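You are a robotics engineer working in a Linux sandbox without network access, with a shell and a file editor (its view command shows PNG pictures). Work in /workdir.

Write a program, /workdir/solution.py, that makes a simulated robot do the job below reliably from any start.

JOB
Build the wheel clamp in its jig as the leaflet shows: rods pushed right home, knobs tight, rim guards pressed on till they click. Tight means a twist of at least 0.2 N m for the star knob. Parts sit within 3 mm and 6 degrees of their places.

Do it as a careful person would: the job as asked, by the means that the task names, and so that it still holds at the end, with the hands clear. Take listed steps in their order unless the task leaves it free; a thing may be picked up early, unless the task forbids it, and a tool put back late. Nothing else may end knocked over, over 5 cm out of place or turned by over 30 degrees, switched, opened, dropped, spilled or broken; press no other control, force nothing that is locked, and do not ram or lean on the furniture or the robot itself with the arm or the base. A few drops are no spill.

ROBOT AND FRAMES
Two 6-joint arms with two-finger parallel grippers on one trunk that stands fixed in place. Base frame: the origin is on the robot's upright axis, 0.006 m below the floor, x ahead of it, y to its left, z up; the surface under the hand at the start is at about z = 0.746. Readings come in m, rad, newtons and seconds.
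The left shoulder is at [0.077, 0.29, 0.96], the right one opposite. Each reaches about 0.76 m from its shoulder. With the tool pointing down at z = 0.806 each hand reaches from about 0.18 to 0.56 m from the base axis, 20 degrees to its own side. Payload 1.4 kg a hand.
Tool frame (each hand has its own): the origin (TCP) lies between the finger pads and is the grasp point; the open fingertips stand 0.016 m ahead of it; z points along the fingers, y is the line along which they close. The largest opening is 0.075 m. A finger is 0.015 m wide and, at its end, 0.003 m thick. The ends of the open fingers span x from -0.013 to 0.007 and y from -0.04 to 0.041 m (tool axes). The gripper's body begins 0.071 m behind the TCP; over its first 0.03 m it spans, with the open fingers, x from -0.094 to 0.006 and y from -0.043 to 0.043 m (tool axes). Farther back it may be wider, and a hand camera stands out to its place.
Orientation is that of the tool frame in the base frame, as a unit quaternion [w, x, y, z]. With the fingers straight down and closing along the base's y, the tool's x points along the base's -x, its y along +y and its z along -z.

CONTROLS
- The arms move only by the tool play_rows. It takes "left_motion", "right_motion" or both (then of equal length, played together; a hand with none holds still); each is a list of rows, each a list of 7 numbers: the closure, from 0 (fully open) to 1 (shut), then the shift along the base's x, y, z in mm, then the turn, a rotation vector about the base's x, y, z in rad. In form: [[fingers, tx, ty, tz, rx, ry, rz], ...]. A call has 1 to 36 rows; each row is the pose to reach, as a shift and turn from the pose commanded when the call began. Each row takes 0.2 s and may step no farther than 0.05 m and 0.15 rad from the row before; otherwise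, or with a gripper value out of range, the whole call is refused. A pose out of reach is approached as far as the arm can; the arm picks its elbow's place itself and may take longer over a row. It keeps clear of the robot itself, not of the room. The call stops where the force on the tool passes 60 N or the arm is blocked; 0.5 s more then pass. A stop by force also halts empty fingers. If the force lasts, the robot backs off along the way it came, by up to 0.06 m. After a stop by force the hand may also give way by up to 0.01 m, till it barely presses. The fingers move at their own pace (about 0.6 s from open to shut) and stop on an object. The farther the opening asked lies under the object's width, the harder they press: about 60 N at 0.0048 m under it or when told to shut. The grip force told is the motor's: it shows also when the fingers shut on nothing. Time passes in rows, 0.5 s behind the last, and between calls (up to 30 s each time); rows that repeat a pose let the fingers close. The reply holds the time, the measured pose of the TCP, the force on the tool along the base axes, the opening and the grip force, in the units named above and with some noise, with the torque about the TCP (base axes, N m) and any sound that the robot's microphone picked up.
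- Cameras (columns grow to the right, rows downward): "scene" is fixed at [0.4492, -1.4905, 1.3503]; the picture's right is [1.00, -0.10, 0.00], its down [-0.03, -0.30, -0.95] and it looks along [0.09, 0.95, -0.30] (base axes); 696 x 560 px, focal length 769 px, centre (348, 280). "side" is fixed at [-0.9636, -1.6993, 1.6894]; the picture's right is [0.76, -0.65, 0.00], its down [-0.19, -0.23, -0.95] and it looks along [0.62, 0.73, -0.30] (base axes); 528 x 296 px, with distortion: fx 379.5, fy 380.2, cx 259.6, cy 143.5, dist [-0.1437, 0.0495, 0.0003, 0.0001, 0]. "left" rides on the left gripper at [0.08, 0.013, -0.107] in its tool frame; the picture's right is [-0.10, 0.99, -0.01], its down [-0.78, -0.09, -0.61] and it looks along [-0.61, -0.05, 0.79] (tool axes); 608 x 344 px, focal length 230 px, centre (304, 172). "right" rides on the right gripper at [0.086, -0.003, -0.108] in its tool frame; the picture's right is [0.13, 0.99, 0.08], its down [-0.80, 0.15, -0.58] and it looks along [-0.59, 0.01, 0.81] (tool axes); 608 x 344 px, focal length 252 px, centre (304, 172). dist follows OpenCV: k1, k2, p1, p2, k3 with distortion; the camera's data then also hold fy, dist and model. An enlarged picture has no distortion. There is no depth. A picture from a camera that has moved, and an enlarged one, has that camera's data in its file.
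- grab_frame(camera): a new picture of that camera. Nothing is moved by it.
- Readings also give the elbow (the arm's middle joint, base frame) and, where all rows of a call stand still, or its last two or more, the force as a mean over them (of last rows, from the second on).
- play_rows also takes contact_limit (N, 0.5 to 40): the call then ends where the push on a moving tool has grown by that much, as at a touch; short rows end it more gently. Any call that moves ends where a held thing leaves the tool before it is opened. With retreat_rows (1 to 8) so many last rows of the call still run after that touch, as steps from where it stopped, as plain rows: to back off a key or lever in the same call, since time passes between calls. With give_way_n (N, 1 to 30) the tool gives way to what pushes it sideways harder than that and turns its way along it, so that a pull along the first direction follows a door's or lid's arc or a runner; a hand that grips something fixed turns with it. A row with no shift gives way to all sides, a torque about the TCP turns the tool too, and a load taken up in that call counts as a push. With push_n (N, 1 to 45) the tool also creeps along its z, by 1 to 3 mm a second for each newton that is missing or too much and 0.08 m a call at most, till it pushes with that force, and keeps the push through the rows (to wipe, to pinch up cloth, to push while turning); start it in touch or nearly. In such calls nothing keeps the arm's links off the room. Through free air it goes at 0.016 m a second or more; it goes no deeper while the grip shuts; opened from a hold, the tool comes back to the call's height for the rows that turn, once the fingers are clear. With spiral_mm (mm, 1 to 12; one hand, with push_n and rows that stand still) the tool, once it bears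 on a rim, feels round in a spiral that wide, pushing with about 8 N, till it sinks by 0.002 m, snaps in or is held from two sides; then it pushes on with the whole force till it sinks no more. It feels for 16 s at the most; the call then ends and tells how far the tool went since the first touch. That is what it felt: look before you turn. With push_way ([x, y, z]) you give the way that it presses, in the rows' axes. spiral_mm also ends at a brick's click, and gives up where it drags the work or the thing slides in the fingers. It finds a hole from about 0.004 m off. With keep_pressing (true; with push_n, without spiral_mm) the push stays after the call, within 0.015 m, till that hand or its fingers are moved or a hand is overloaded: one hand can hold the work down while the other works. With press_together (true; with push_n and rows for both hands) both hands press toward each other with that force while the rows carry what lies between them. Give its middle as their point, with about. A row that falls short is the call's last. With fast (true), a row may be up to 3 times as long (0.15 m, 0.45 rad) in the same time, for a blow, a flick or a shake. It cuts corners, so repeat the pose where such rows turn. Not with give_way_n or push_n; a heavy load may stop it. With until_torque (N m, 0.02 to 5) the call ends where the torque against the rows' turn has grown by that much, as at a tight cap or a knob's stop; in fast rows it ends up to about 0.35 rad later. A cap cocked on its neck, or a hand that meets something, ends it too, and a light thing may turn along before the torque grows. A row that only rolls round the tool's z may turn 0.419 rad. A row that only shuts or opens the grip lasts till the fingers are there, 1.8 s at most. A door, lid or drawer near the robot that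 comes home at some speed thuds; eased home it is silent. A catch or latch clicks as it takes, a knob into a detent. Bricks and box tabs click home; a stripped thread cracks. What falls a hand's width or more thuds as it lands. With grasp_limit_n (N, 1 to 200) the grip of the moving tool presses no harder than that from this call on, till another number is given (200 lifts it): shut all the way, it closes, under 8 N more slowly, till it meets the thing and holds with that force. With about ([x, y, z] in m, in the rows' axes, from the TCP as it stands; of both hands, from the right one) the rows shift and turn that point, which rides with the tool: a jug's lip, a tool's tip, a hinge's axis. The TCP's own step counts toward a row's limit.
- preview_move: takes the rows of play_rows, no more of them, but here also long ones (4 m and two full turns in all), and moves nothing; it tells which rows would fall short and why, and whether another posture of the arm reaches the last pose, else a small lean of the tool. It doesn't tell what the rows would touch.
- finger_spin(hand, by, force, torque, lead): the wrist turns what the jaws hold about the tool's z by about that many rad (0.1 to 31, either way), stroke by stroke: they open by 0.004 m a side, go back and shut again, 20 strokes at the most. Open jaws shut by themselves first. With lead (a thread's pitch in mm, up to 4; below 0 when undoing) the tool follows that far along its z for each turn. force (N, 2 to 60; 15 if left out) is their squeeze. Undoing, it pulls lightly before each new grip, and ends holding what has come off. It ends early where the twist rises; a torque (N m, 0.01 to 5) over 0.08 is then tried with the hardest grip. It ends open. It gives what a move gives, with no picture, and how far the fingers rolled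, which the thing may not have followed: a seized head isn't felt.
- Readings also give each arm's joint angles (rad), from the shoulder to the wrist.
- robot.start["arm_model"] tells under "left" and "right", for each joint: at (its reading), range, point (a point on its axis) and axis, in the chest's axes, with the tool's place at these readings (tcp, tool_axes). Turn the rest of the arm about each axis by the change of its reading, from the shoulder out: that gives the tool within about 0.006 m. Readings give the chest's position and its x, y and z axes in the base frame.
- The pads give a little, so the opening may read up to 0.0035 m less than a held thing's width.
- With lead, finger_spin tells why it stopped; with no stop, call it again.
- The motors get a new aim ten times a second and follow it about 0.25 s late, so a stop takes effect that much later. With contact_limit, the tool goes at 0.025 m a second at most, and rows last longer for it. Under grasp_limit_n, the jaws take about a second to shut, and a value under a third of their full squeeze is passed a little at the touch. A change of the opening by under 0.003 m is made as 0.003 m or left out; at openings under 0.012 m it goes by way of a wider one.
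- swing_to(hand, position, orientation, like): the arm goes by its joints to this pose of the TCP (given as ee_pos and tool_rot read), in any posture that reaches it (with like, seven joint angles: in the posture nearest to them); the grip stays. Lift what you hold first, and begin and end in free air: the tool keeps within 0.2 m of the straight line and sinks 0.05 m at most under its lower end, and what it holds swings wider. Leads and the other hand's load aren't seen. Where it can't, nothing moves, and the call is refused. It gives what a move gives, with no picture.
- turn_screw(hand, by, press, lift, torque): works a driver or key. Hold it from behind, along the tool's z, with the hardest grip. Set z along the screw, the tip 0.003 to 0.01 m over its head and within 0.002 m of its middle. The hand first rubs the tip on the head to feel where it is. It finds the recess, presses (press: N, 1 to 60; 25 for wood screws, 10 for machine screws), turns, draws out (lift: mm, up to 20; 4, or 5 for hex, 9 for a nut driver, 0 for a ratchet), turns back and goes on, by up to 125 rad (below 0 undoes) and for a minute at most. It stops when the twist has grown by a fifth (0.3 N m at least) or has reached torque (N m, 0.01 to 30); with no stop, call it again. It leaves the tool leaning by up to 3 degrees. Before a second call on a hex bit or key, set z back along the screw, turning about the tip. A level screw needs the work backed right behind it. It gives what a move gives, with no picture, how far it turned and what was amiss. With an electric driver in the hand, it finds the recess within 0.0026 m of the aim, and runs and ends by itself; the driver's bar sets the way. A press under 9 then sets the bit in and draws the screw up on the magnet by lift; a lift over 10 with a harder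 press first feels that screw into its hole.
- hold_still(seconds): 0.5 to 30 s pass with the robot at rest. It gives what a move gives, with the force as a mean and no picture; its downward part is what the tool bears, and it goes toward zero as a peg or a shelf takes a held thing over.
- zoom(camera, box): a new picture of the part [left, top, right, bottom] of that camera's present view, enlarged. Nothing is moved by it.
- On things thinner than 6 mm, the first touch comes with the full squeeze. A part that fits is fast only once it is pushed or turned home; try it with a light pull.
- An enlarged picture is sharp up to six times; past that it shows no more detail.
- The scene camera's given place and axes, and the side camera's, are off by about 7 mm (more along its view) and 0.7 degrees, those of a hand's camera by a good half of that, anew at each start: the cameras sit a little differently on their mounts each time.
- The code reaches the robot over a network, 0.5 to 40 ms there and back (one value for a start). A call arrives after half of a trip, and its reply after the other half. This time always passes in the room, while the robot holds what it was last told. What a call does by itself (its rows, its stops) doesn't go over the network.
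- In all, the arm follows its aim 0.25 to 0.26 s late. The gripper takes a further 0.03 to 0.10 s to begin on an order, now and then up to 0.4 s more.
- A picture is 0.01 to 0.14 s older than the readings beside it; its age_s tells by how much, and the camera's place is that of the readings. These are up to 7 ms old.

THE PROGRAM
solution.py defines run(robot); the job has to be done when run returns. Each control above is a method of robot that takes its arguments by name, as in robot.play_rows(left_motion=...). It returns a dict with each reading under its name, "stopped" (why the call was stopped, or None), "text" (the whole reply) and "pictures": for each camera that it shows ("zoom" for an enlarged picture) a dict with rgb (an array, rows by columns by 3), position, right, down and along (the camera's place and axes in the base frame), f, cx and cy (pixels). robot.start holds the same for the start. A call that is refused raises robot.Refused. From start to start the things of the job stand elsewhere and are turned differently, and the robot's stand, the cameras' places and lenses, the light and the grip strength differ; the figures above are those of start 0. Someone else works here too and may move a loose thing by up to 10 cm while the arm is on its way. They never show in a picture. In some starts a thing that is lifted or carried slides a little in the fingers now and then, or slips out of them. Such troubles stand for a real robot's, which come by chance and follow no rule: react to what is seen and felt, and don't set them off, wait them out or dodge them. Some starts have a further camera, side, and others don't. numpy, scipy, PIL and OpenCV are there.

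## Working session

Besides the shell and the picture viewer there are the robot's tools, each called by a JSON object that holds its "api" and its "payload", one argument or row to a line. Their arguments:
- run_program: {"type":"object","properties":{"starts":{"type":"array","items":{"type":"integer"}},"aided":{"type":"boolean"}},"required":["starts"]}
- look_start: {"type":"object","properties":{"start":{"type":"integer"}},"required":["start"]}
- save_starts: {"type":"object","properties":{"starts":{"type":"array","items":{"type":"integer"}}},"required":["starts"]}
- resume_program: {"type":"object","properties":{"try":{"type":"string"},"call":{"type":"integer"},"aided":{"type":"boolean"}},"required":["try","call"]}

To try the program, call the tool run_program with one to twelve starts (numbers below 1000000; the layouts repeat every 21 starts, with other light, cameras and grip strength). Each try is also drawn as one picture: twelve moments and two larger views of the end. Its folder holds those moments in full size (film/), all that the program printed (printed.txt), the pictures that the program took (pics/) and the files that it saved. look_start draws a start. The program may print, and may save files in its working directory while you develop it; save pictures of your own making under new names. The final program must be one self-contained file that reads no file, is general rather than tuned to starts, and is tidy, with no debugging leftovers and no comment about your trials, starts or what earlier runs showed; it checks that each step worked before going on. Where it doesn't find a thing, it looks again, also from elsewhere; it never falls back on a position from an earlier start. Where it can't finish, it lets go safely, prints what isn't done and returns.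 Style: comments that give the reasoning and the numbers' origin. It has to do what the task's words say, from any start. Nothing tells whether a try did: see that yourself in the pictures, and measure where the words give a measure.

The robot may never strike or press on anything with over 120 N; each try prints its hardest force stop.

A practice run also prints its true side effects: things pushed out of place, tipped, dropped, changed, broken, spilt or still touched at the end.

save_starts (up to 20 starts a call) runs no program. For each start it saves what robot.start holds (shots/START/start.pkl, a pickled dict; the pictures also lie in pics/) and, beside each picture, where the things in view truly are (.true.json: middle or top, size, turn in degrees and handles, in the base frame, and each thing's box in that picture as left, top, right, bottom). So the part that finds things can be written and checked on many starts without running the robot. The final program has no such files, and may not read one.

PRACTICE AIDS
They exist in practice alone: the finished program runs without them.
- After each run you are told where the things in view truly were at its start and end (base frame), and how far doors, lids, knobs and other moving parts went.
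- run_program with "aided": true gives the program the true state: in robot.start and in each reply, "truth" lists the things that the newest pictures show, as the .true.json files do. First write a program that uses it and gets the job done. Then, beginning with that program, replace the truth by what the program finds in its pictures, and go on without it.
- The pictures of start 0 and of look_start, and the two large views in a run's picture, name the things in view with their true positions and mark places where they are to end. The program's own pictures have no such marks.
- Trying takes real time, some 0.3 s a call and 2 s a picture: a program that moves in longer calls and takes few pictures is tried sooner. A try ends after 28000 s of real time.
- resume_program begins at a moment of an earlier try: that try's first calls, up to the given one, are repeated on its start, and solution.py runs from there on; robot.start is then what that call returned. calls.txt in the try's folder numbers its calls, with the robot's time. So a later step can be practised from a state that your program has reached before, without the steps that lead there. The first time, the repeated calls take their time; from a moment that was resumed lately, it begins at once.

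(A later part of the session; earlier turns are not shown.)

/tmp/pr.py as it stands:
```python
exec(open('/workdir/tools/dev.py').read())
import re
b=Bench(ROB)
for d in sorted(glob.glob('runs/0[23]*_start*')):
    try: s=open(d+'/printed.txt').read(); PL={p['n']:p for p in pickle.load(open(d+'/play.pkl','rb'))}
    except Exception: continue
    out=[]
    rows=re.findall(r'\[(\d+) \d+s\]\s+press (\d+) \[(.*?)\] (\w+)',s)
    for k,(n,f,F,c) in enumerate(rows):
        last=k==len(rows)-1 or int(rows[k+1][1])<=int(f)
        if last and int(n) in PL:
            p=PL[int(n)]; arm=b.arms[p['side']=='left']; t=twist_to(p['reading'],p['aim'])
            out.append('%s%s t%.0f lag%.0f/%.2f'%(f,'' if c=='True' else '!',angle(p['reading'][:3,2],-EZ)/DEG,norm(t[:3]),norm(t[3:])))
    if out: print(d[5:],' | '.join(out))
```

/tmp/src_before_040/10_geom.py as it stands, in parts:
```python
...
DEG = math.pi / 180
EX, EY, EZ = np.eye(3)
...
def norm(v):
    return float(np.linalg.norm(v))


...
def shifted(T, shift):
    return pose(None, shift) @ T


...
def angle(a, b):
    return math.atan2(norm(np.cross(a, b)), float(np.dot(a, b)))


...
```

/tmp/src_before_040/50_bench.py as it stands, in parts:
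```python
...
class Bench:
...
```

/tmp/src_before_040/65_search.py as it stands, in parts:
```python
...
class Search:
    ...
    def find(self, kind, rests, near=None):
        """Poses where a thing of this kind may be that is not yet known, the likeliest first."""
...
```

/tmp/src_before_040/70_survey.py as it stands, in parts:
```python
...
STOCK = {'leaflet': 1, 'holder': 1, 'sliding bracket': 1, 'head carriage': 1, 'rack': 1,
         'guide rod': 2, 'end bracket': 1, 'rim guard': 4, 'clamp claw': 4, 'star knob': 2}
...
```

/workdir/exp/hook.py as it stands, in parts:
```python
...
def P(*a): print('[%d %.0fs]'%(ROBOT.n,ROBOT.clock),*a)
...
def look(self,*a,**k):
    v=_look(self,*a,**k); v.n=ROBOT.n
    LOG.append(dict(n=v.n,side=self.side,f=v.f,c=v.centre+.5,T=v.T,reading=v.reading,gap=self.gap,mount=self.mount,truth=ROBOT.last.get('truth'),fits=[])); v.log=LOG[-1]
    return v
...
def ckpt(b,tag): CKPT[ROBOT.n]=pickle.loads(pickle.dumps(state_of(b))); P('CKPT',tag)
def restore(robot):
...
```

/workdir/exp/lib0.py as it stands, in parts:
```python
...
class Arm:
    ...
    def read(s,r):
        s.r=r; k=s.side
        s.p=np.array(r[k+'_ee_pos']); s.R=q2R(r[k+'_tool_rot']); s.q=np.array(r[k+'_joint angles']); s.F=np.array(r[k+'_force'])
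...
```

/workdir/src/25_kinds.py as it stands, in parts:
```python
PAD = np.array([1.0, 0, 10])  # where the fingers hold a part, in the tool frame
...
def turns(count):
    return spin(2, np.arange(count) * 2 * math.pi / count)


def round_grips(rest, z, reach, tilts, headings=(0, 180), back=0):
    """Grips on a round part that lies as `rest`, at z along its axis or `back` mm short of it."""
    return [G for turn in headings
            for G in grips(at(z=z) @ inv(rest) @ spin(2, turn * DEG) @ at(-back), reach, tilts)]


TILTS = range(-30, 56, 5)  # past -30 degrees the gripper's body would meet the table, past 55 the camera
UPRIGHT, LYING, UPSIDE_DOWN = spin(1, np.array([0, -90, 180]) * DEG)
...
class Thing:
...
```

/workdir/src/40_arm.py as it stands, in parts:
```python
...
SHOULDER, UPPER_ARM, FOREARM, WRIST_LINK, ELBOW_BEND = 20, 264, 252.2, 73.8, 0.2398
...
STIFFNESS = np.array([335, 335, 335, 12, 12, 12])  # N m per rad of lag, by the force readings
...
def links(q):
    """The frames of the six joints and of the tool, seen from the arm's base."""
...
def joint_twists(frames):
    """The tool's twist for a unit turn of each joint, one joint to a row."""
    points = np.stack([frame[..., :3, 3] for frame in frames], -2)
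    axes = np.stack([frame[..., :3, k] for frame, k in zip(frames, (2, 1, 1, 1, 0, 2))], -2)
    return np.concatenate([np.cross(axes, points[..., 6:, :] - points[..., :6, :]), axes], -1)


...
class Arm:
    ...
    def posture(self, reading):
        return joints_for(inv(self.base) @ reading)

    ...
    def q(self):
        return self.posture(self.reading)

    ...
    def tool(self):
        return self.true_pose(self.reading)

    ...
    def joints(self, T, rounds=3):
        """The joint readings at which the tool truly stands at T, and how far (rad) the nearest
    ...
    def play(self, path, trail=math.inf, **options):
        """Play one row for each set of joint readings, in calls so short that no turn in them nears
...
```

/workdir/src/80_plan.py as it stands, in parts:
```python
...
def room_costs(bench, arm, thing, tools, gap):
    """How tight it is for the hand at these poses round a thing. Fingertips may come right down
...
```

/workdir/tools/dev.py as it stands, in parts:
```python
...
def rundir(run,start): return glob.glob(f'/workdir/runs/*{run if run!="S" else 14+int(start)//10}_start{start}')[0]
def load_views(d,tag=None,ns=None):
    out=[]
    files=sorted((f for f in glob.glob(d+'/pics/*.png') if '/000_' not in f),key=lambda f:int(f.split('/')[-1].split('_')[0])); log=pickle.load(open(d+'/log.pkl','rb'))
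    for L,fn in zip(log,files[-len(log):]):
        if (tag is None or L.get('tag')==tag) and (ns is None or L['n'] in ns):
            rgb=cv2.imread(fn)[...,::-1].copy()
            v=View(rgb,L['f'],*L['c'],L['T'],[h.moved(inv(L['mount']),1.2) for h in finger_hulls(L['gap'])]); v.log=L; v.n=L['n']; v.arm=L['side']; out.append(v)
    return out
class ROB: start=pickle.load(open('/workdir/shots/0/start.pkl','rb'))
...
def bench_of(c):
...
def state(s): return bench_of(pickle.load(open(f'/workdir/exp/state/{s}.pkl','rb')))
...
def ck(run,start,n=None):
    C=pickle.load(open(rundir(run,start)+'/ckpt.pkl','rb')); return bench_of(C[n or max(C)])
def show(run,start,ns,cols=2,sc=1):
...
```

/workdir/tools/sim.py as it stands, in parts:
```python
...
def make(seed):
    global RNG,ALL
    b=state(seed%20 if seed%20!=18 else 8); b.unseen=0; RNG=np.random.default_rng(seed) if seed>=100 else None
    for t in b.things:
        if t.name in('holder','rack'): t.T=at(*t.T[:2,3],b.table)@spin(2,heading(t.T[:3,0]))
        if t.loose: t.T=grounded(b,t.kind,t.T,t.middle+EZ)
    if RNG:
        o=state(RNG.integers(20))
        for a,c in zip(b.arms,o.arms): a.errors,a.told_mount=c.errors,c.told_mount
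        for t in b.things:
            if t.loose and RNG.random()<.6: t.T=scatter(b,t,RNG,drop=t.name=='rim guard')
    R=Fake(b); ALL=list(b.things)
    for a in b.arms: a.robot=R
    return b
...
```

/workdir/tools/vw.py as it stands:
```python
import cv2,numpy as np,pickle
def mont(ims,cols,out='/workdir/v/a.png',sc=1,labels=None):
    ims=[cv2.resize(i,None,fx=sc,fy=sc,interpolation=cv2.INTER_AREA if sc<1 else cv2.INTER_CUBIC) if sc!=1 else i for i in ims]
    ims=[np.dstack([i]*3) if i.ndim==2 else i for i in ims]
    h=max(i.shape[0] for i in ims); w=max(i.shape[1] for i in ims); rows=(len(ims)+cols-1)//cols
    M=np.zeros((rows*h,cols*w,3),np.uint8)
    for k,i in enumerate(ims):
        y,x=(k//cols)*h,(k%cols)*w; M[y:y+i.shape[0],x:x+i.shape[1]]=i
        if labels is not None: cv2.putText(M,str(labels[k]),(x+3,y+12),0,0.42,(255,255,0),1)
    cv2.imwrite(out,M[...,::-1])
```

```bash
cd /workdir && free -m; cat /sys/fs/cgroup/memory.max /sys/fs/cgroup/memory.peak /sys/fs/cgroup/memory.events 2>&1 | head -12; dmesg 2>/dev/null | tail -5; ls -la --time-style=full-iso runs/040_start3/ runs/040_start3/pics | sed -n '1,9p;$p'; ls -la --time-style=full-iso runs/040_start4/printed.txt;  tools/lg 040 0 186 215 | cut -c1-200
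```

```text
               total        used        free      shared  buff/cache   available
Mem:            3984         365        3490          13         375        3619
Swap:              0           0           0
cat: /sys/fs/cgroup/memory.max: No such file or directory
cat: /sys/fs/cgroup/memory.peak: No such file or directory
cat: /sys/fs/cgroup/memory.events: No such file or directory
runs/040_start3/:
total 1632
drwxr-xr-x   4 agent agent    4096 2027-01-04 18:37:21.478851489 +0000 .
drwxr-xr-x 114 agent agent    4096 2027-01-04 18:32:20.706838803 +0000 ..
-rw-r--r--   1 agent agent    2007 1970-01-01 00:00:00.000000000 +0000 calls.txt
drwxr-xr-x   2 agent agent    4096 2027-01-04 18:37:21.138851474 +0000 film
-rw-r--r--   1 agent agent 1488913 1970-01-01 00:00:00.000000000 +0000 film.png
drwxr-xr-x   2 agent agent    4096 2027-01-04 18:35:41.264709459 +0000 pics
-rw-r--r--   1 agent agent     212 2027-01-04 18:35:42.278847305 +0000 printed.txt
-rw-r--r-- 1 agent agent 244629 1970-01-01 00:00:00.000000000 +0000 124_zoom.png
-rw-r--r-- 1 agent agent 49192 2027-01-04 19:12:17.875384466 +0000 runs/040_start4/printed.txt
[186] lower above -0.0 behind 7.5 [6. -2.1 11.8] [-1.55 0.61]
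[190] host 0.70 226 [-0.38 -0.07 0.7 -0.1 -0.27 0.18]
[190] seated 0.57 [0.04 0.49 1.34 0.52 1.3 0.08] [1.6 3.8 -1.3]
[190] CKPT end bracket
[190] move head carriage [360. 377. 766.] left 4.3 20 20 to head carriage
[192] locate head carriage 0.51 390 [0.36 2.29 1.4 0. 0. 0.36] dz 1.4 [-0.4 4.2 0.1]
[195] locate head carriage 0.45 394 [0.33 -1.63 -0.11 -0. 0. -0.2 ] dz 1.3 [-0.1 2.6 0. ]
[198] locate head carriage 0.42 394 [0.49 -0.61 0.35 -0. 0. -0.25] dz 1.6 [0.4 2. 0.4]
 #202 play_rows ['stopped in row 1 (left hand): the force on the tool passed its limit at 60 N (the readings are from after the st
[202] TROUBLE the left arm did not get there (stopped in row 1 (left hand): the force on the tool passed its limit at 60 N (the re
[204] move head carriage [361. 377. 766.] left 4.3 20 20 to head carriage
[206] locate head carriage 0.52 390 [-0.52 -0. 1.47 -0. 0. 0.15] dz 1.5 [-0.1 2.9 0.2]
[209] locate head carriage 0.45 394 [0.11 0.3 0.23 0. -0. 0.11] dz 1.7 [0. 3.2 0.4]
[212] locate head carriage 0.40 394 [0.26 0.44 0.03 0. 0. 0.04] dz 1.7 [0.3 3.7 0.5]
[215] hold 0.57 352 [0.05 -0.07 -0.35 -0.04 0.35 -0.16] gap 50.2
```

```bash
cd /workdir && cat tools/pl | head -20; tools/pl 040 0 196 215; sed -n 200,204p runs/040_start0/calls.txt; grep "#202" runs/040_start0/printed.txt
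```

```text
#!/usr/bin/env python3
# pl RUN START a b : joint aims & readings (deg) relative to first
import sys; sys.path.insert(0,'/workdir/tools')
from dev import *
a=sys.argv; PL=[p for p in pickle.load(open(rundir(a[1],a[2])+'/play.pkl','rb')) if int(a[3])<=p['n']<=int(a[4])]; side=PL[0]['side']; B=at(*ARM_BASE[side]); q0=joints_for(inv(B)@PL[0]['aim'])
for p in PL:
    if p['side']==side: print(p['n'],(joints_for(inv(B)@p['aim'])-q0)/DEG,(joints_for(inv(B)@p['reading'])-q0)/DEG,p['reading'][:3,3]-PL[0]['aim'][:3,3])
196 [0. 0. 0. 0. 0. 0.] [ 0.03 -0.05 -0.45  0.85 -0.3   0.13] [-0.3   1.06  1.34]
197 [-0.11  0.05  0.11 -0.23  0.   -0.17] [-0.16 -0.02  0.15  0.03 -0.36  0.02] [-1.2  -0.14 -0.46]
199 [-0.2   0.09 -0.35  0.2   0.05 -0.26] [-0.12  0.03 -0.47  0.38 -0.05  0.05] [1.9  0.06 1.24]
200 [-0.23 -0.02 -0.1   0.11  0.02 -0.31] [-0.1  -0.04 -0.42  0.34 -0.14  0.07] [1.8  0.46 1.44]
201 [-0.31 -0.1   0.14 -0.01 -0.   -0.4 ] [-0.12 -0.03 -0.03  0.27 -0.11  0.05] [-0.7  -0.54  0.14]
202 [-0.13 -0.06 -0.18  0.36 -0.21 -0.07] [-0.13 -0.06 -0.18  0.36 -0.21 -0.07] [-0.   -0.14  0.74]
203 [-0.13 -0.06 -0.18  0.36 -0.21 -0.07] [-0.14 -0.06 -0.15  0.42 -0.11  0.03] [-0.3  -0.54  0.64]
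204 [-0.13 -6.67 -3.06  9.85 -0.21 -0.07] [-0.2  -6.47 -3.01  9.57 -0.22 -0.15] [ 0.3  -0.44 39.64]
205 [-0.26 -6.4  -3.02  9.58 -0.2  -0.15] [-0.33 -6.46 -2.85  9.39 -0.24 -0.16] [ 0.1  -1.14 39.04]
207 [-0.11 -2.72 -1.2   4.11 -0.17 -0.08] [-0.13 -3.03 -1.1   4.34 -0.11  0.04] [-0.6  -0.54 17.34]
208 [-0.14 -2.41 -1.13  3.7  -0.2  -0.17] [-0.26 -2.68 -0.95  3.73 -0.22 -0.09] [-0.2  -0.84 15.24]
210 [-0.04  0.08 -0.4   0.49 -0.19 -0.17] [-0.18 -0.47 -0.19  0.78 -0.21 -0.01] [-0.3  -0.44  2.64]
211 [-0.03  0.3  -0.38  0.25 -0.19 -0.23] [-0.15  0.02 -0.17  0.44 -0.18  0.04] [-0.6  -0.44  0.24]
213 [-0.03  0.3  -0.38  0.25 -0.19 -0.23] [-0.21  0.27 -0.61  0.78 -0.16  0.  ] [ 0.5  -0.54  0.34]
214 [-0.03 -6.31 -3.21  9.7  -0.19 -0.23] [-0.13 -5.93 -2.82  9.86 -0.21 -0.07] [-3.6  -1.14 36.14]
200 328.1 s play_rows
201 328.8 s play_rows
202 329.7 s play_rows
203 330.4 s play_rows
204 332.3 s play_rows
   #202 play_rows ['stopped in row 1 (left hand): the force on the tool passed its limit at 60 N (the readings are from after the stop); the commanded pose is now the measured one']
```

```bash
cd /workdir && cat > /tmp/mem.py <<'E'
exec(open('/workdir/tools/dev.py').read())
import resource
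M=lambda t:print(t,resource.getrusage(resource.RUSAGE_SELF).ru_maxrss//1024,'MB %.0fs'%time.process_time())
d=rundir('040',sys.argv[1]); C=pickle.load(open(d+'/ckpt.pkl','rb')); b=bench_of(C[min(C)]); M('start')
V=[v for v in load_views(d,ns=range(44,100)) if v.f<300]
for v in V: v.arm=b.arms[v.arm=='left']
print(len(V)); keep=list(b.things)
S=Search(b,V); M('search')
b.things=[t for t in keep if t.name not in STOCK]
for name in STOCK:
    k=b.kinds[name]; c=list(itertools.islice(S.find(k,k.rests if name=='rim guard' else k.rests[:1]),STOCK[name])); b.things+=c; M(name)
E
OMP_NUM_THREADS=1 python3 /tmp/mem.py 4
```

```text
start 101 MB 0s
26
search 412 MB 2s
leaflet 412 MB 2s
holder 412 MB 3s
sliding bracket 412 MB 3s
head carriage 412 MB 3s
rack 421 MB 5s
guide rod 435 MB 7s
end bracket 435 MB 8s
rim guard 438 MB 8s
clamp claw 438 MB 9s
star knob 487 MB 11s
```

```bash
cd /workdir && tools/lg 040 19 901 935 | cut -c1-150; echo; tools/lg 040 16 205 222 | cut -c1-150; echo; tools/lg 040 15 1150 1195 | cut -c1-130
```

```text
[901] host 0.62 210 [-0.3 1.22 2.34 -0.42 -0.07 0.74]
[901] seated 0.57 [-0.94 0.35 0.48 0.23 0.28 -0.08] [-4.2 -3.4 0.8]
[901] CKPT near claw of the sliding bracket
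[901] move rim guard [349. -290. 741.] left 12.5 46 45 to rim guard on the far claw of the end bracket
[905] locate rim guard 0.72 265 [-1.39 0.45 2.05 -0. 0. -0.35] dz 2.1 [-6.9 -2.2 2.4]
[908] locate rim guard 0.60 264 [0.72 0.55 0.3 0. -0. 0.01] dz 2.4 [-6.2 -1.6 2.7]
[911] locate rim guard 0.35 317 [0.29 2.9 -2.98 10.92 -1.46 -1.89] dz -0.4 [-5.6 1. 1.8]
[911] TROUBLE out of the left arm's reach
[913] move rim guard [349. -286. 743.] left 9.9 45 35 to rim guard on the far claw of the end bracket
[915] locate rim guard 0.71 268 [2.38 -1.87 2.41 -10.93 1.43 2.05] dz 2.2 [-3.6 -0.6 2.6]
[915] move rim guard [351. -288. 741.] left 12.8 46 45 to rim guard on the far claw of the end bracket
[917] locate rim guard 0.72 261 [-2.57 -1.59 3.31 -0. 0. -0.14] dz 3.3 [-6.1 -2.2 3.7]
[920] locate rim guard 0.63 264 [-0.63 1.04 -1.21 -0. 0. -0.04] dz 2.1 [-6.7 -1.2 2.5]
[922] locate rim guard 0.35 317 [0.03 2.27 -2.43 10.69 -1.44 -2.87] dz -0.1 [-6.2 0.8 2. ]
[922] TROUBLE out of the left arm's reach
[924] move rim guard [349. -286. 743.] left 10.0 45 35 to rim guard on the far claw of the end bracket
[926] locate rim guard 0.71 267 [3.04 -1.23 2.37 -10.7 1.4 3.05] dz 2.1 [-3.7 -0.1 2.5]
[926] move rim guard [351. -287. 741.] left 12.8 46 45 to rim guard on the far claw of the end bracket
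[928] locate rim guard 0.70 261 [-2.05 -1.91 3.84 -0. 0. -0.13] dz 3.8 [-5.7 -2. 4.2]
[931] locate rim guard 0.61 264 [-0.38 0.7 -1.48 0. -0. 0. ] dz 2.4 [-6.1 -1.3 2.7]
[933] locate rim guard 0.35 317 [-0.64 2.73 -2.95 10.94 -1.46 -3.24] dz -0.4 [-6.2 1.1 1.8]
[933] TROUBLE out of the left arm's reach
[935] move rim guard [349. -286. 743.] left 10.0 45 35 to rim guard on the far claw of the end bracket

[208] locate end bracket 0.57 281 [0.27 2.01 0.41 0. 0. 0.18] dz 1.9 [-1.8 1.2 0.4]
[210] locate end bracket 0.48 298 [0.01 1.09 -0.68 -0. -0. 0.09] dz 1.2 [-1.8 2.3 -0.3]
[215] hold 0.20 227 [7.11 0.07 3.6 -0.92 -7.5 0.81] gap 32.5
[217] hold 0.32 230 [7.58 -0.23 6.05 0.62 -5.79 -0.33] gap 32.5
[219] TROUBLE the left hand has met something

[1150] host 0.47 205 [0.32 -1.31 1.03 0.54 0.04 -0.18]
[1150] seated 0.69 [0.85 0.41 0.67 -0.19 0.13 -0.11] [-4.9 0. 1.1]
[1150] CKPT rim guard on the near claw of the end bracket
[1150] move rim guard [352. -224. 755.] right 19.5 27 65 to rim guard on the near claw of the sliding bracket
[1152] locate rim guard 0.64 295 [-0.22 0.75 0.71 -0. -0. 0.09] dz 0.7 [-5.6 -1.3 2.1]
[1155] locate rim guard 0.63 283 [0.41 0.34 0.15 -0. -0. 0.11] dz 0.9 [-5.2 -1. 2.3]
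[1157] locate rim guard 0.59 276 [0.07 -0.2 0.12 -0. -0. 0.07] dz 1.0 [-5.1 -1.1 2.4]
[1160] hold 0.60 208 [0.24 0.02 0.31 0.03 -0.13 0.07] gap 16.7
[1162] hold 0.66 210 [0.29 -0. -0.41 -0.03 0.09 0.06] gap 16.7
[1163] hold 0.64 210 [-0.03 -0. 0.05 0.01 -0.01 -0.01] gap 16.7
[1163] host 0.67 132 [-0.38 -0.7 4.13 2.28 -0.42 -0.15]
[1163] miss across 0.27 along -0.35 [-3.62 2.05 -0.68 0.03]
[1165] hold 0.65 210 [0.02 -0.01 -0.02 -0.03 0.03 0.03] gap 16.7
[1165] host 0.60 121 [0.35 1.17 1.37 -1.97 0.05 -0.41]
[1165] miss across 1.53 along -1.69 [-7.52 -3.24 0.4 -0.11]
[1167] hold 0.66 213 [0.01 0.03 0.02 0.04 0.06 -0.04] gap 16.7
[1167] host 0.76 80 [-0.84 2.33 2.29 -0.14 -0.13 -0.07]
[1167] miss across 0.40 along -1.81 [-0.81 0.34 -0.26 0.05]
[1169] hold 0.66 213 [-0.01 -0.01 -0. 0.07 -0. -0.04] gap 16.7
[1169] host 0.75 79 [-0.79 2.52 2.24 -0.11 -0.14 -0.06]
[1169] miss across 0.24 along -1.51 [0.22 0.58 -0.2 -0.08]
[1171] hold 0.66 211 [-0.01 -0.01 0.02 -0.04 -0.02 0.05] gap 16.7
[1171] host 0.74 79 [-0.69 2.52 2.13 -0.15 -0.08 -0.08]
[1171] miss across 0.00 along -0.99 [0.13 0.43 -0.09 -0.1 ]
[1172] @ 0.35 -1.24 -1.17 behind -1.3 [0.8 0.2 1.1]
[1173] @ 0.65 1.12 -2.40 behind -0.5 [-1.2 -2.8 2.1]
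[1174] @ 0.30 1.88 -4.80 behind -0.9 [-1.3 -0.9 -0.3]
[1175] @ 0.32 2.77 -11.29 pushed [0.9 2.8 3.1]
[1177] press 10 [-3.4 1.4 12.7] False
[1178] press 16 [-5.7 -0.1 20. ] False
[1179] press 22 [-5. 2.1 25.9] False
 #1180 play_rows ['stopped in row 2 (right hand): the arm was blocked; the commanded pose is now the measured one']
[1185] host 0.68 162 [0.41 1.46 3.28 -0.08 0.09 0.19]
[1185] seated 0.09 [-0.22 -0.44 3.33 -2.04 2.26 0.16] [-151. 0.6 1.1]
[1187] host 0.44 177 [-1.22 -1.59 0.91 0.22 -0.44 -0.09]
[1187] seated 0.12 [0.26 -0.11 0.22 -2.85 -4.68 -0.17] [-151. 0.6 1.1]
[1190] host 0.50 214 [0.01 0.48 0.84 -0.38 0.26 -0.18]
[1190] seated 0.08 [-2.68 -2.79 0.21 -0.19 0.3 0.07] [-151. 0.6 1.1]
[1190] TROUBLE a rim guard is not in its seat
```

```bash
cd /workdir && tools/lg 040 15 1190 1335 'move|TROU|seated|press|AGAIN|#|locate' | cut -c1-130 | head -50; tools/pl 040 15 1174 1184; tools/show 040 15 1171,1185,1187 3 .7; cp v/a.png v/b.png; tools/show 040 19 905,908,911 3 .7; cp v/a.png v/c.png;  tools/show 040 16 210,215,217 3 .7; python3 - <<'E'
import cv2,numpy as np
cv2.imwrite('/workdir/v/a.png',np.vstack([cv2.imread(f'/workdir/v/{k}.png') for k in 'bca']))
E
```

```text
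[1190] seated 0.08 [-2.68 -2.79 0.21 -0.19 0.3 0.07] [-151. 0.6 1.1]
[1190] TROUBLE a rim guard is not in its seat
[1199] locate rim guard 0.71 212 [12.99 -15.06 -32.52 -83.4 34.99 0. ] dz 0.0 [-2.5 -2. 1.7]
[1201] locate rim guard 0.71 181 [0.05 0.74 -1.58 0. 0. 0. ] dz 0.0 [-2.5 -1.3 0.2]
[1269] locate rim guard 0.62 367 [2.66 -22.37 -0.69 43.2 1.67 168.94] dz 1.0 [-4.1 -2.6 2.5]
[1269] move rim guard [507. -393. 755.] right 8.2 45 45 to rim guard on the near claw of the sliding bracket
[1271] locate rim guard 0.67 270 [0.22 2.63 0.62 0. -0. 0.08] dz 0.6 [-3.4 -0.1 2. ]
[1274] locate rim guard 0.59 265 [-0.08 -0.48 -0.14 -0. 0. -0.12] dz 0.5 [-3.5 -0.6 1.9]
[1277] locate rim guard 0.63 264 [-0.11 -0.41 -0.04 0. 0. -0.03] dz 0.4 [-3.6 -1. 1.9]
[1297] press 10 [-2.3 0.4 9.5] False
[1298] press 16 [1. -0.5 15.6] False
[1299] press 22 [-1.6 -1.2 22. ] False
[1300] press 28 [-4.7 -2.5 28.2] False
 #1301 play_rows ['stopped in row 2 (right hand): the arm was blocked; the commanded pose is now the measured one']
[1306] seated 0.60 [-0.91 0.66 -0.02 -0.78 -0.03 0.18] [-4. -2.4 0.1]
[1309] seated 0.72 [-0.01 -0.47 1.9 0.37 0.26 0.03] [-4. -2.4 0.1]
[1311] seated 0.70 [-0.75 -1.92 0.44 -0.15 0.44 0.01] [-4. -2.4 0.1]
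[1311] AGAIN 8.206374029734143e-05
[1314] locate rim guard 0.63 272 [0.26 1.35 -0.14 -0.37 -0.26 -0. ] dz 0.0 [-3.7 -1.6 1.8]
[1317] locate rim guard 0.61 277 [0.24 -0.08 0.08 0. 0. 0. ] dz 0.0 [-3.5 -1.6 1.9]
[1319] locate rim guard 0.64 282 [0.17 -0.99 0.23 0. 0. 0. ] dz 0.0 [-3.3 -2.6 2.1]
[1322] press 10 [2. 0.6 8.5] False
[1323] press 16 [0.3 0.6 17.1] False
[1324] press 22 [-1.3 0.3 22. ] False
[1325] press 28 [-3.3 -0.4 27.9] False
[1326] press 34 [-5.1 -1.2 28.1] False
 #1327 play_rows ['heard: snap']
[1327] press 40 [-7.8 -0.2 38.9] True
[1332] seated 0.60 [0.2 0.59 -0.19 -0.14 0.18 -0.15] [-5. -2.4 1.1]
1174 [0. 0. 0. 0. 0. 0.] [-0.22 -0.17  0.27 -0.41 -0.43 -0.41] [ 0.71 -1.25 -0.85]
1175 [-0.22  0.2   0.46  0.01 -5.08 -0.3 ] [-0.5  -0.11  0.76 -1.56 -1.93 -1.46] [ 1.71 -1.85 -6.95]
1176 [-0.5   0.34  0.96 -1.07 -6.97 -1.35] [-0.61  0.09  0.67 -1.66 -2.12 -1.71] [ 2.31 -2.15 -8.55]
1177 [ -0.63   0.76   1.    -0.96 -10.48  -1.62] [-0.65  0.14  0.97 -2.31 -2.22 -1.97] [  2.31  -2.45 -10.05]
1178 [ -0.72   1.2    1.45  -1.63 -15.51  -2.01] [-0.62  0.47  0.91 -2.65 -2.21 -2.12] [  2.51  -1.95 -11.95]
1179 [ -0.75   1.92   1.53  -2.01 -20.42  -2.29] [-0.54  0.64  1.14 -3.18 -2.15 -2.12] [  1.91  -1.75 -13.65]
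1180 [-0.47  0.51  1.46 -3.1   3.12 -1.32] [-0.47  0.51  1.46 -3.1   3.12 -1.32] [ 0.71 -6.25  1.55]
1181 [-0.61  0.29  0.77 -1.39 -4.64 -1.66] [-0.88  0.05  0.95 -2.86  1.02 -2.4 ] [ 4.51 -5.25  0.35]
1182 [-0.88  0.05  0.95 -2.86  1.02 -2.4 ] [-0.96  0.04  0.66 -2.34  1.3  -2.43] [ 5.11 -5.65  2.05]
1183 [-0.88  0.05  0.95 -2.86  1.02 -2.4 ] [-1.02  0.16  1.18 -3.21 -3.81 -3.23] [  4.31  -2.65 -15.15]
1184 [-0.88 -5.63  0.25  3.51  1.02 -2.4 ] [-1.12 -5.24  0.78  2.3  -4.02 -3.53] [ 4.81 -2.95 21.45]
```

View /workdir/v/a.png

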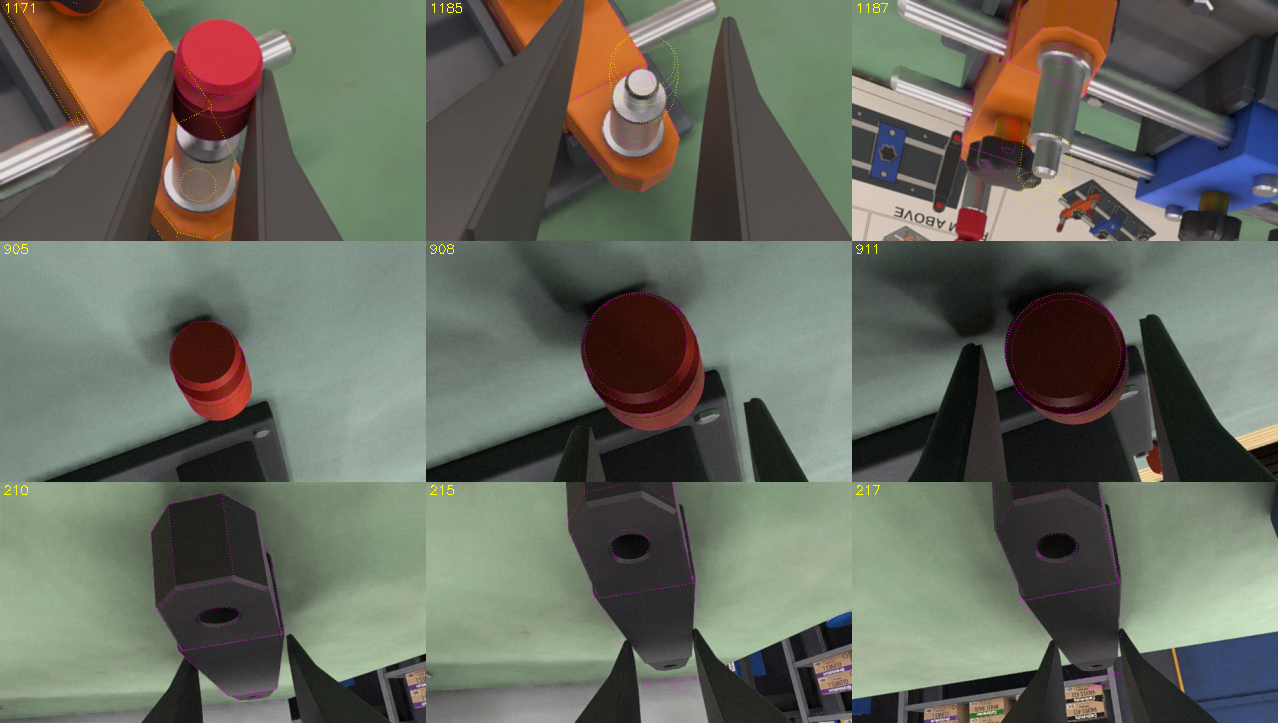

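```bash
cd /workdir && sed -i "s/runs\/0\[23\]\*_start\*/runs\/040_start*/; s/\\\\s+press/ *press/" /tmp/pr.py && python3 - <<'E'
s=open('/tmp/pr.py').read()
s=s.replace("norm(t[3:])))","norm(t[3:]))+' F%s'%F.split()[-1])")
open('/tmp/pr.py','w').write(s)
E
python3 /tmp/pr.py; tools/lg 040 15 1000 1150 'move|press|#' | cut -c1-130; tools/lg 040 17 900 1105 'move|press|#|AGAIN' | cut -c1-130;  tools/pl 040 15 1320 1330
```

```text
040_start0 10 t1 lag11/0.04 F7.5 | 10 t45 lag27/0.11 F10.2
040_start1 10 t54 lag48/0.18 F10.7 | 10 t2 lag9/0.04 F9.9
040_start15 28 t54 lag95/0.42 F29.1 | 22 t44 lag76/0.32 F22.8 | 34 t41 lag97/0.40 F38. | 22! t63 lag64/0.32 F25.9 | 28! t41 lag72/0.35 F28.2 | 40 t5 lag32/0.10 F38.9
040_start16 34 t28 lag115/0.46 F35.4 | 22 t18 lag48/0.19 F20.3 | 22 t2 lag19/0.06 F22.3 | 34 t65 lag67/0.35 F31.9
040_start17 28! t44 lag97/0.41 F26.8 | 28! t55 lag87/0.41 F29.5 | 40 t16 lag24/0.06 F39.5 | 28! t48 lag67/0.34 F26.3 | 40 t2 lag66/0.25 F38.6
040_start2 34 t25 lag107/0.43 F33.5 | 16 t34 lag60/0.21 F16.2 | 28 t48 lag71/0.35 F29.1 | 40 t5 lag39/0.13 F36.8
040_start4 16 t53 lag50/0.22 F18.3 | 16 t66 lag55/0.24 F17.6 | 10 t43 lag24/0.12 F12.9 | 16 t36 lag37/0.17 F14.8
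040_start5 16 t44 lag50/0.21 F16.2 | 22 t33 lag80/0.30 F19.4 | 28 t51 lag72/0.36 F29.3 | 16 t4 lag21/0.09 F12.
040_start6 28 t31 lag104/0.40 F30.6 | 16 t55 lag85/0.31 F14.4 | 10 t57 lag29/0.15 F12.9 | 16 t44 lag46/0.21 F16.4
[1026] move rim guard [399. -188. 755.] left 13.4 36 55 to rim guard on the far claw of the end bracket
[1059] press 10 [-5.6 1.2 13.8] False
[1060] press 16 [3.4 1.5 18.4] False
[1061] press 22 [4. 1.4 24.5] False
 #1062 play_rows ['heard: snap']
[1062] press 28 [9.7 1.5 29.1] True
[1067] move rim guard [355. -585. 755.] right 10.8 45 45 to rim guard on the far claw of the sliding bracket
[1097] press 10 [1.5 1.2 9.8] False
[1098] press 16 [3.3 1.2 16.8] False
 #1099 play_rows ['heard: snap']
[1099] press 22 [0.9 1.7 22.8] True
[1104] move rim guard [344. -390. 763.] right 12.7 45 45 to rim guard on the near claw of the end bracket
[1139] press 10 [-0.8 2.6 11.6] False
[1140] press 16 [-1.9 1.6 17.8] False
[1141] press 22 [-4.9 -0.8 25. ] False
[1142] press 28 [-3.1 4.6 27.9] False
 #1143 play_rows ['heard: snap']
[1143] press 34 [-9.7 -5. 38. ] True
[1150] move rim guard [352. -224. 755.] right 19.5 27 65 to rim guard on the near claw of the sliding bracket
[900] move rim guard [279. -321. 751.] left 9.4 45 45 to rim guard on the far claw of the end bracket
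[932] press 10 [2.9 -1.3 12.5] False
[933] press 16 [2.6 -1.3 16.4] False
[934] press 22 [1.5 -2.2 21.8] False
[935] press 28 [9.9 -2.1 26.8] False
 #936 play_rows ['heard: snap', 'stopped in row 2 (left hand): the arm was blocked; the commanded pose is now the measured one']
[941] move rim guard [380. -413. 741.] right 10.9 35 55 to rim guard on the far claw of the sliding bracket
[967] press 10 [4.4 -3.3 11.3] False
[968] press 16 [4.1 -1.9 17.8] False
[969] press 22 [4.7 -1. 24.1] False
[970] press 28 [7.5 -2.4 29.5] False
 #971 play_rows ['heard: snap', 'stopped in row 2 (right hand): the arm was blocked; the commanded pose is now the measured one']
[976] move rim guard [349. -528. 741.] right 11.6 35 35 to [300. -170. 733.]
[998] move rim guard [305. -173. 743.] left 4.4 15 15 to rim guard on the near claw of the end bracket
[1029] press 10 [1.5 -0.2 12.8] False
[1030] press 16 [-0.4 1. 17.2] False
[1031] press 22 [-4.2 0.8 21.2] False
[1032] press 28 [-5.3 0.4 28.7] False
[1033] press 34 [-5.4 0. 30.5] False
 #1034 play_rows ['heard: snap']
[1034] press 40 [-9.7 -0.1 39.5] True
[1039] move rim guard [237. -358. 741.] right 12.8 41 50 to rim guard on the near claw of the sliding bracket
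[1069] press 10 [0.8 0.9 10.2] False
[1070] press 16 [0.7 1.2 17.1] False
[1071] press 22 [-1.8 -0.2 22.2] False
[1072] press 28 [-4. 1.3 26.3] False
 #1073 play_rows ['stopped in row 2 (right hand): the arm was blocked; the commanded pose is now the measured one']
[1083] AGAIN 0.00018556044698476905
[1094] press 10 [1.6 0.3 11. ] False
[1095] press 16 [-1.6 -0.3 15.9] False
[1096] press 22 [-6.3 -1.2 20.9] False
[1097] press 28 [-8.1 -0.4 27.2] False
[1098] press 34 [-9.7 -1. 31. ] False
 #1099 play_rows ['heard: snap']
[1099] press 40 [-8.5 0.2 38.6] True
1320 [0. 0. 0. 0. 0. 0.] [ 0.4  -1.11  1.99 -1.07  0.09  0.06] [-4.38  0.99 -0.1 ]
1321 [ 0.41 -0.55  2.54 -1.17 -1.11  0.12] [ 0.74 -1.6   3.32 -2.29  0.29  0.13] [-5.98  2.49 -2.  ]
1322 [ 0.72 -0.86  3.74 -2.32 -1.5   0.14] [ 0.95 -2.04  4.14 -2.94  0.53 -0.17] [-6.78  3.19 -2.  ]
1323 [ 0.87 -0.88  4.75 -4.3  -1.83 -0.4 ] [ 1.14 -2.38  5.24 -4.09  0.97 -0.25] [-6.98  3.29 -3.8 ]
1324 [ 1.   -0.8   6.04 -6.64 -2.05 -0.7 ] [ 1.24 -2.98  6.66 -5.44  1.46 -0.32] [-7.18  2.49 -4.9 ]
1325 [ 1.05 -0.98  7.65 -8.99 -2.34 -0.95] [ 1.33 -3.39  8.03 -6.62  1.86 -0.34] [-8.28  1.39 -7.3 ]
1326 [  1.09  -0.99   9.2  -11.26  -2.76  -1.16] [ 1.58 -3.55  9.58 -8.19  2.43 -0.27] [ -9.68   0.99 -12.2 ]
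1327 [  1.29  -0.75  10.93 -13.89  -3.16  -1.28] [ 1.67 -3.74 10.78 -9.11  2.49 -0.19] [-11.98   0.19 -15.9 ]
1328 [ 0.74 -1.38  3.45 -2.12 -0.32  0.17] [ 0.93 -2.59  4.84 -3.51  0.81 -0.2 ] [-6.48  2.19 -0.6 ]
1329 [ 0.93 -2.59  4.84 -3.51  0.81 -0.2 ] [ 1.1  -3.21  6.01 -4.71  1.25 -0.14] [-6.48  2.29 -0.6 ]
1330 [ 0.93 -2.59  4.84 -3.51  0.81 -0.2 ] [ 0.99 -3.01  5.66 -4.09  1.12 -0.15] [-7.28  1.29 -0.8 ]
```

```bash
cd /workdir && cat > /tmp/pr2.py <<'E'
exec(open('/workdir/tools/dev.py').read())
import re
b=Bench(ROB)
for d in sorted(glob.glob('runs/040_start*')+glob.glob('runs/039_start11')):
    try: s=open(d+'/printed.txt').read(); PL={p['n']:p for p in pickle.load(open(d+'/play.pkl','rb'))}
    except Exception: continue
    rows=re.findall(r'\[(\d+) \d+s\] *press (\d+) \[(.*?)\] (\w+)',s)
    for k,(n,f,F,c) in enumerate(rows):
        last=k==len(rows)-1 or int(rows[k+1][1])<=int(f)
        if last and int(f)>=22:
            p=PL[int(n)]; arm=b.arms[p['side']=='left']; dq=arm.posture(p['aim'])-arm.posture(p['reading'])
            p0=PL[int(n)-1]; dq0=arm.posture(p0['aim'])-arm.posture(p0['reading'])
            print(d[5:],n,f,'BLOCK next' if c!='True' else '          ',dq,'next',2*dq-dq0 if c!='True' else '','elbow %.2f'%(arm.posture(p['reading'])[2]-ELBOW_BEND))
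E
python3 /tmp/pr2.py
```

```text
039_start11 1088 22 BLOCK next [ 0.    0.02  0.07  0.31 -0.06  0.01] next [ 0.01  0.01  0.09  0.39 -0.08  0.01] elbow 0.45
040_start15 1062 28            [-0.    0.05  0.01  0.2  -0.35  0.02] next  elbow 0.47
040_start15 1099 22            [ 0.   -0.    0.09  0.12  0.25 -0.01] next  elbow 0.27
040_start15 1143 34            [-0.01  0.05  0.03  0.16 -0.33  0.  ] next  elbow 0.62
040_start15 1179 22 BLOCK next [-0.    0.02  0.01  0.02 -0.32 -0.  ] next [-0.01  0.03  0.    0.02 -0.41 -0.01] elbow 1.49
040_start15 1300 28 BLOCK next [-0.01  0.04  0.01 -0.01  0.34  0.01] next [-0.01  0.05 -0.   -0.02  0.42  0.02] elbow 1.41
040_start15 1327 40            [-0.01  0.05  0.   -0.08 -0.1  -0.02] next  elbow 1.17
040_start16 1071 34            [-0.    0.05  0.03  0.36  0.06  0.01] next  elbow 0.62
040_start16 1130 22            [-0.    0.03  0.01  0.15 -0.01 -0.  ] next  elbow 0.70
040_start16 1205 22            [-0.    0.02  0.03 -0.08  0.04  0.01] next  elbow 1.00
040_start16 1253 34            [-0.    0.03  0.01  0.02 -0.35  0.02] next  elbow 1.83
040_start17 935 28 BLOCK next [-0.    0.04  0.02  0.32 -0.12 -0.02] next [-0.    0.06  0.    0.41 -0.14 -0.03] elbow 0.91
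040_start17 970 28 BLOCK next [ 0.    0.04  0.    0.14  0.37 -0.03] next [ 0.01  0.05  0.    0.18  0.45 -0.05] elbow 1.01
040_start17 1034 40            [ 0.    0.04  0.02 -0.09 -0.04  0.02] next  elbow 1.31
040_start17 1072 28 BLOCK next [-0.    0.03  0.01  0.04 -0.34 -0.  ] next [-0.    0.03  0.01  0.05 -0.41 -0.01] elbow 1.80
040_start17 1099 40            [-0.01  0.04  0.01 -0.27  0.11 -0.  ] next  elbow 1.12
040_start2 1145 34            [-0.    0.05  0.05  0.33 -0.01  0.  ] next  elbow 0.81
040_start2 1263 28            [ 0.    0.03  0.01 -0.12 -0.35 -0.01] next  elbow 1.48
040_start2 1321 40            [-0.01  0.02  0.06 -0.15 -0.1  -0.03] next  elbow 0.55
040_start5 1163 22            [-0.    0.03  0.03  0.24  0.03 -0.  ] next  elbow 0.49
040_start5 1208 28            [-0.    0.03  0.01 -0.11 -0.35 -0.02] next  elbow 1.50
040_start6 1234 28            [ 0.    0.04  0.04  0.32 -0.   -0.  ] next  elbow 0.45
```

```bash
cd /workdir; cat > /tmp/fm.py <<'E'
exec(open('/workdir/tools/dev.py').read())
for s in range(20):
    if s==18: continue
    b=state(s); b.unseen=0; b.things=[t for t in b.things if not t.kind.part]
    for seat in b.seats: t=Thing(b.kinds[seat.name],seat.T,seat); seat.thing=t; b.things.append(t)
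    out=[]
    for seat in b.seats[-4:-2]:
        inward=-b.jig.T[:3,0]; G=np.array(round_grips(UPRIGHT,9,7,TILTS,[0])); res=np.zeros((4,2))
        for arm in b.arms:
            tools=((seat.T@turns(36))[:,None]@G).reshape(-1,4,4); q,sl=arm.joints(tools); sl=np.minimum(sl,arm.joints(shifted(tools,25*EZ))[1]); ok=sl>.1
            if not ok.any(): continue
            ok[ok]=room_costs(b,arm,seat.thing,tools[ok],30)<3
            J=joint_twists(links(q[ok]))
            for k,lean in enumerate((.23,.12,0,-.15)):
                f=(lean*inward-EZ)/1000; w=np.c_[np.tile(f,(ok.sum(),1)),np.cross(tools[ok][:,:3,:3]@PAD,f)]
                F=.36/np.abs(np.einsum('nij,nj->ni',J,w)/STIFFNESS).max(1)
                if F.max()>res[k,0]: res[k]=F.max(),angle(tools[ok][F.argmax()][:3,2],-EZ)/DEG
        out.append('x%.0f '%seat.T[0,3]+' '.join('%.0f(t%.0f)'%tuple(r) for r in res))
    print(s,' | '.join(out))
E
python3 /tmp/fm.py
```

```text
0 x608 47(t45) 59(t25) 97(t25) 232(t25) | x624 32(t55) 37(t55) 45(t55) 59(t45)
1 x664 34(t50) 42(t50) 51(t50) 76(t35) | x639 30(t55) 35(t55) 42(t55) 55(t55)
2 x607 45(t15) 56(t40) 79(t35) 230(t20) | x599 31(t50) 36(t50) 42(t50) 55(t50)
3 x619 41(t45) 50(t45) 61(t30) 122(t30) | x605 34(t45) 41(t45) 53(t45) 73(t30)
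4 x591 47(t45) 52(t15) 75(t35) 157(t25) | x615 36(t50) 45(t50) 51(t50) 81(t40)
5 x617 46(t50) 54(t35) 79(t35) 224(t25) | x614 33(t55) 40(t55) 47(t50) 64(t50)
6 x686 31(t55) 37(t50) 48(t50) 69(t45) | x689 20(t55) 22(t55) 25(t55) 28(t55)
7 x555 59(t15) 74(t5) 118(t20) 240(t20) | x571 70(t25) 124(t25) 244(t20) 251(t20)
8 x569 66(t35) 110(t25) 245(t15) 254(t20) | x563 39(t55) 46(t55) 54(t45) 86(t30)
9 x610 38(t30) 43(t50) 53(t40) 78(t25) | x611 38(t30) 46(t50) 56(t45) 90(t35)
10 x535 77(t5) 146(t5) 251(t10) 260(t20) | x513 94(t5) 197(t5) 255(t20) 263(t25)
11 x656 26(t50) 29(t50) 34(t50) 43(t50) | x630 38(t55) 47(t50) 58(t40) 90(t30)
12 x510 267(t5) 272(t10) 280(t20) 288(t25) | x539 49(t5) 67(t5) 105(t20) 238(t20)
13 x510 206(t0) 265(t5) 274(t10) 284(t15) | x505 95(t15) 206(t15) 254(t20) 263(t25)
14 x531 92(t10) 205(t10) 252(t10) 261(t20) | x538 71(t35) 115(t25) 243(t15) 252(t25)
15 x632 34(t50) 41(t50) 51(t50) 67(t40) | x629 34(t50) 41(t50) 50(t50) 68(t30)
16 x596 38(t45) 47(t45) 54(t40) 93(t30) | x579 60(t15) 95(t15) 236(t15) 244(t25)
17 x599 42(t55) 45(t35) 63(t35) 114(t25) | x570 58(t5) 83(t5) 154(t20) 242(t20)
19 x593 39(t55) 42(t55) 49(t45) 67(t35) | x564 73(t0) 115(t15) 244(t15) 253(t15)
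```

```bash
cd /workdir && cat tools/build.py && python3 - <<'E'
import pickle,numpy as np
p={p['n']:p for p in pickle.load(open('/workdir/runs/040_start15/play.pkl','rb'))}[1179]
open('/workdir/exp/blow.py','w').write('''
@dev_run
def run(robot):
    b=restore(robot); arm=b.arms[0]; arm.aim=np.array(%r); arm.opening=0
    q0=arm.q; dq=arm.posture(arm.aim)-q0; P(dq)
    for k in (1.4,1.7,2.0):
        try: arm.play(q0+np.array([k,1,1])[:,None]*dq,fast=True)
        except Trouble as e: P(e); break
        P(k,arm.force,arm.q-q0,arm.clicked,arm.tool[:3,3])
        if arm.clicked: break
    P(arm.force,arm.q-q0,arm.tool[:3,3]); arm.look()
'''%p['aim'].tolist())
E
python3 tools/build.py exp/hook.py exp/blow.py 040:15:1150
```

```text
#!/usr/bin/env python3
# build.py [dev file ...] [S | RUN:START:CALL]: concatenates src/*.py (+ dev hooks, + state blob) into solution.py
import sys,glob,pickle,zlib,base64
s=''.join(open(f).read() for f in sorted(glob.glob('/workdir/src/*.py')))
for f in sys.argv[1:]:
    if f.endswith('.py'): s+='\n\n'+open(f).read(); continue
    if f=='S': st=[pickle.load(open(g,'rb')) for g in glob.glob('/workdir/exp/state/*.pkl')]
    else:
        r,k,n=f.split(':'); st=[pickle.load(open(glob.glob(f'/workdir/runs/*{r}_start{k}/ckpt.pkl')[0],'rb'))[int(n)]]
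    s+='\nBLOB=%r\n'%base64.b64encode(zlib.compress(pickle.dumps(st))).decode()
open('/workdir/solution.py','w').write(s); compile(s,'solution.py','exec'); print(s.count('\n'),'lines')
3017 lines
```

{"api": "resume_program", "payload": {
  "try": "040_start15",
  "call": 1179,
  "aided": true
}}

```text
start 15: the program ran to its end; ended at 1781 s after 4 calls; force stops 0; side effects: wc guard1 is still touched; picture: runs/041_start15/film.png
truly, at the start (base frame, m): end bracket middle [0.531, 0.46, 0.761], turned -106.0 degrees; head carriage middle [0.425, 0.235, 0.767], turned -63.0 degrees; sliding bracket middle [0.667, 0.257, 0.767], turned 16.0 degrees; guide rod middle [0.46, -0.003, 0.752], turned 177.0 degrees; guide rod middle [0.417, -0.001, 0.765], turned 179.0 degrees; clamp claw middle [0.506, -0.064, 0.784], turned 37.0 degrees; clamp claw middle [0.685, -0.014, 0.777], turned -56.0 degrees; clamp claw middle [0.668, -0.233, 0.777], turned 71.0 degrees; clamp claw middle [0.373, -0.339, 0.784], turned 130.0 degrees; star knob middle [0.502, -0.267, 0.76], turned -34.0 degrees; star knob middle [0.603, -0.287, 0.76], turned 131.0 degrees; rim guard middle [0.405, -0.187, 0.754], turned 166.0 degrees; rim guard middle [0.357, -0.222, 0.754], turned -54.0 degrees; rim guard middle [0.35, -0.388, 0.762], turned 167.0 degrees; rim guard middle [0.359, -0.579, 0.754], turned 110.0 degrees
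truly, at the end (base frame, m): end bracket middle [0.562, 0.126, 0.793], turned -91.0 degrees; head carriage middle [0.56, 0.002, 0.799], turned -91.0 degrees; sliding bracket middle [0.558, -0.12, 0.799], turned -91.0 degrees; guide rod middle [0.522, -0.019, 0.792], turned 179.0 degrees; guide rod middle [0.597, -0.019, 0.792], turned -1.0 degrees; clamp claw middle [0.635, 0.124, 0.82], turned 99.0 degrees; clamp claw middle [0.489, 0.126, 0.82], turned 33.0 degrees; clamp claw middle [0.632, -0.121, 0.82], turned 72.0 degrees; clamp claw middle [0.486, -0.119, 0.82], turned -120.0 degrees; star knob middle [0.56, 0.002, 0.822], turned 90.0 degrees; star knob middle [0.558, -0.12, 0.822], turned -76.0 degrees; rim guard middle [0.635, 0.124, 0.85], turned 92.0 degrees; rim guard middle [0.486, -0.119, 0.85], turned 149.0 degrees; rim guard middle [0.489, 0.126, 0.85], turned 166.0 degrees; rim guard middle [0.632, -0.121, 0.85], turned -95.0 degrees; leaflet middle [0.826, -0.087, 0.878], turned -94.0 degrees
```

```bash
cd /workdir && head -12 runs/041_start15/printed.txt | cut -c1-220
```

```text
[0 0s] [-0.    0.02  0.01  0.01 -0.32 -0.01]
[1 1778s] 1.4 [-4.   0.5 25. ] [ 0.   -0.    0.01 -0.02  0.   -0.  ] False [ 473.27 -112.62  846.79]
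[2 1780s] 1.7 [-6.1  0.3 23.8] [-0.    0.   -0.    0.   -0.   -0.01] False [ 474.95 -112.71  847.17]
   #3 play_rows ['heard: snap']
[3 1781s] 2.0 [-7.7  0.7 23.6] [-0.   -0.01 -0.    0.01 -0.02 -0.01] True [ 474.65 -113.1   846.88]
[3 1781s] [-7.7  0.7 23.6] [-0.   -0.01 -0.    0.01 -0.02 -0.01] [ 474.65 -113.1   846.88]
[4 1781s] end; cpu 0
```

```bash
cd /workdir && tools/lg 040 6 1235 1320 'move|press|CKPT' | cut -c1-130
```

```text
[1239] CKPT rim guard on the far claw of the end bracket
[1239] move rim guard [391. -281. 748.] right 5.6 34 5 to [552. -262. 748.]
[1260] move rim guard [380. -228. 748.] right 12.5 35 55 to rim guard on the far claw of the sliding bracket
[1287] press 10 [3.3 0.2 11. ] False
[1288] press 16 [2.1 0.2 14.4] True
[1293] CKPT rim guard on the far claw of the sliding bracket
[1293] move rim guard [562. -268. 748.] right 11.7 5 5 to [420. -81. 748.]
[1313] move rim guard [419. -68. 748.] left 8.1 45 45 to rim guard on the near claw of the end bracket
```

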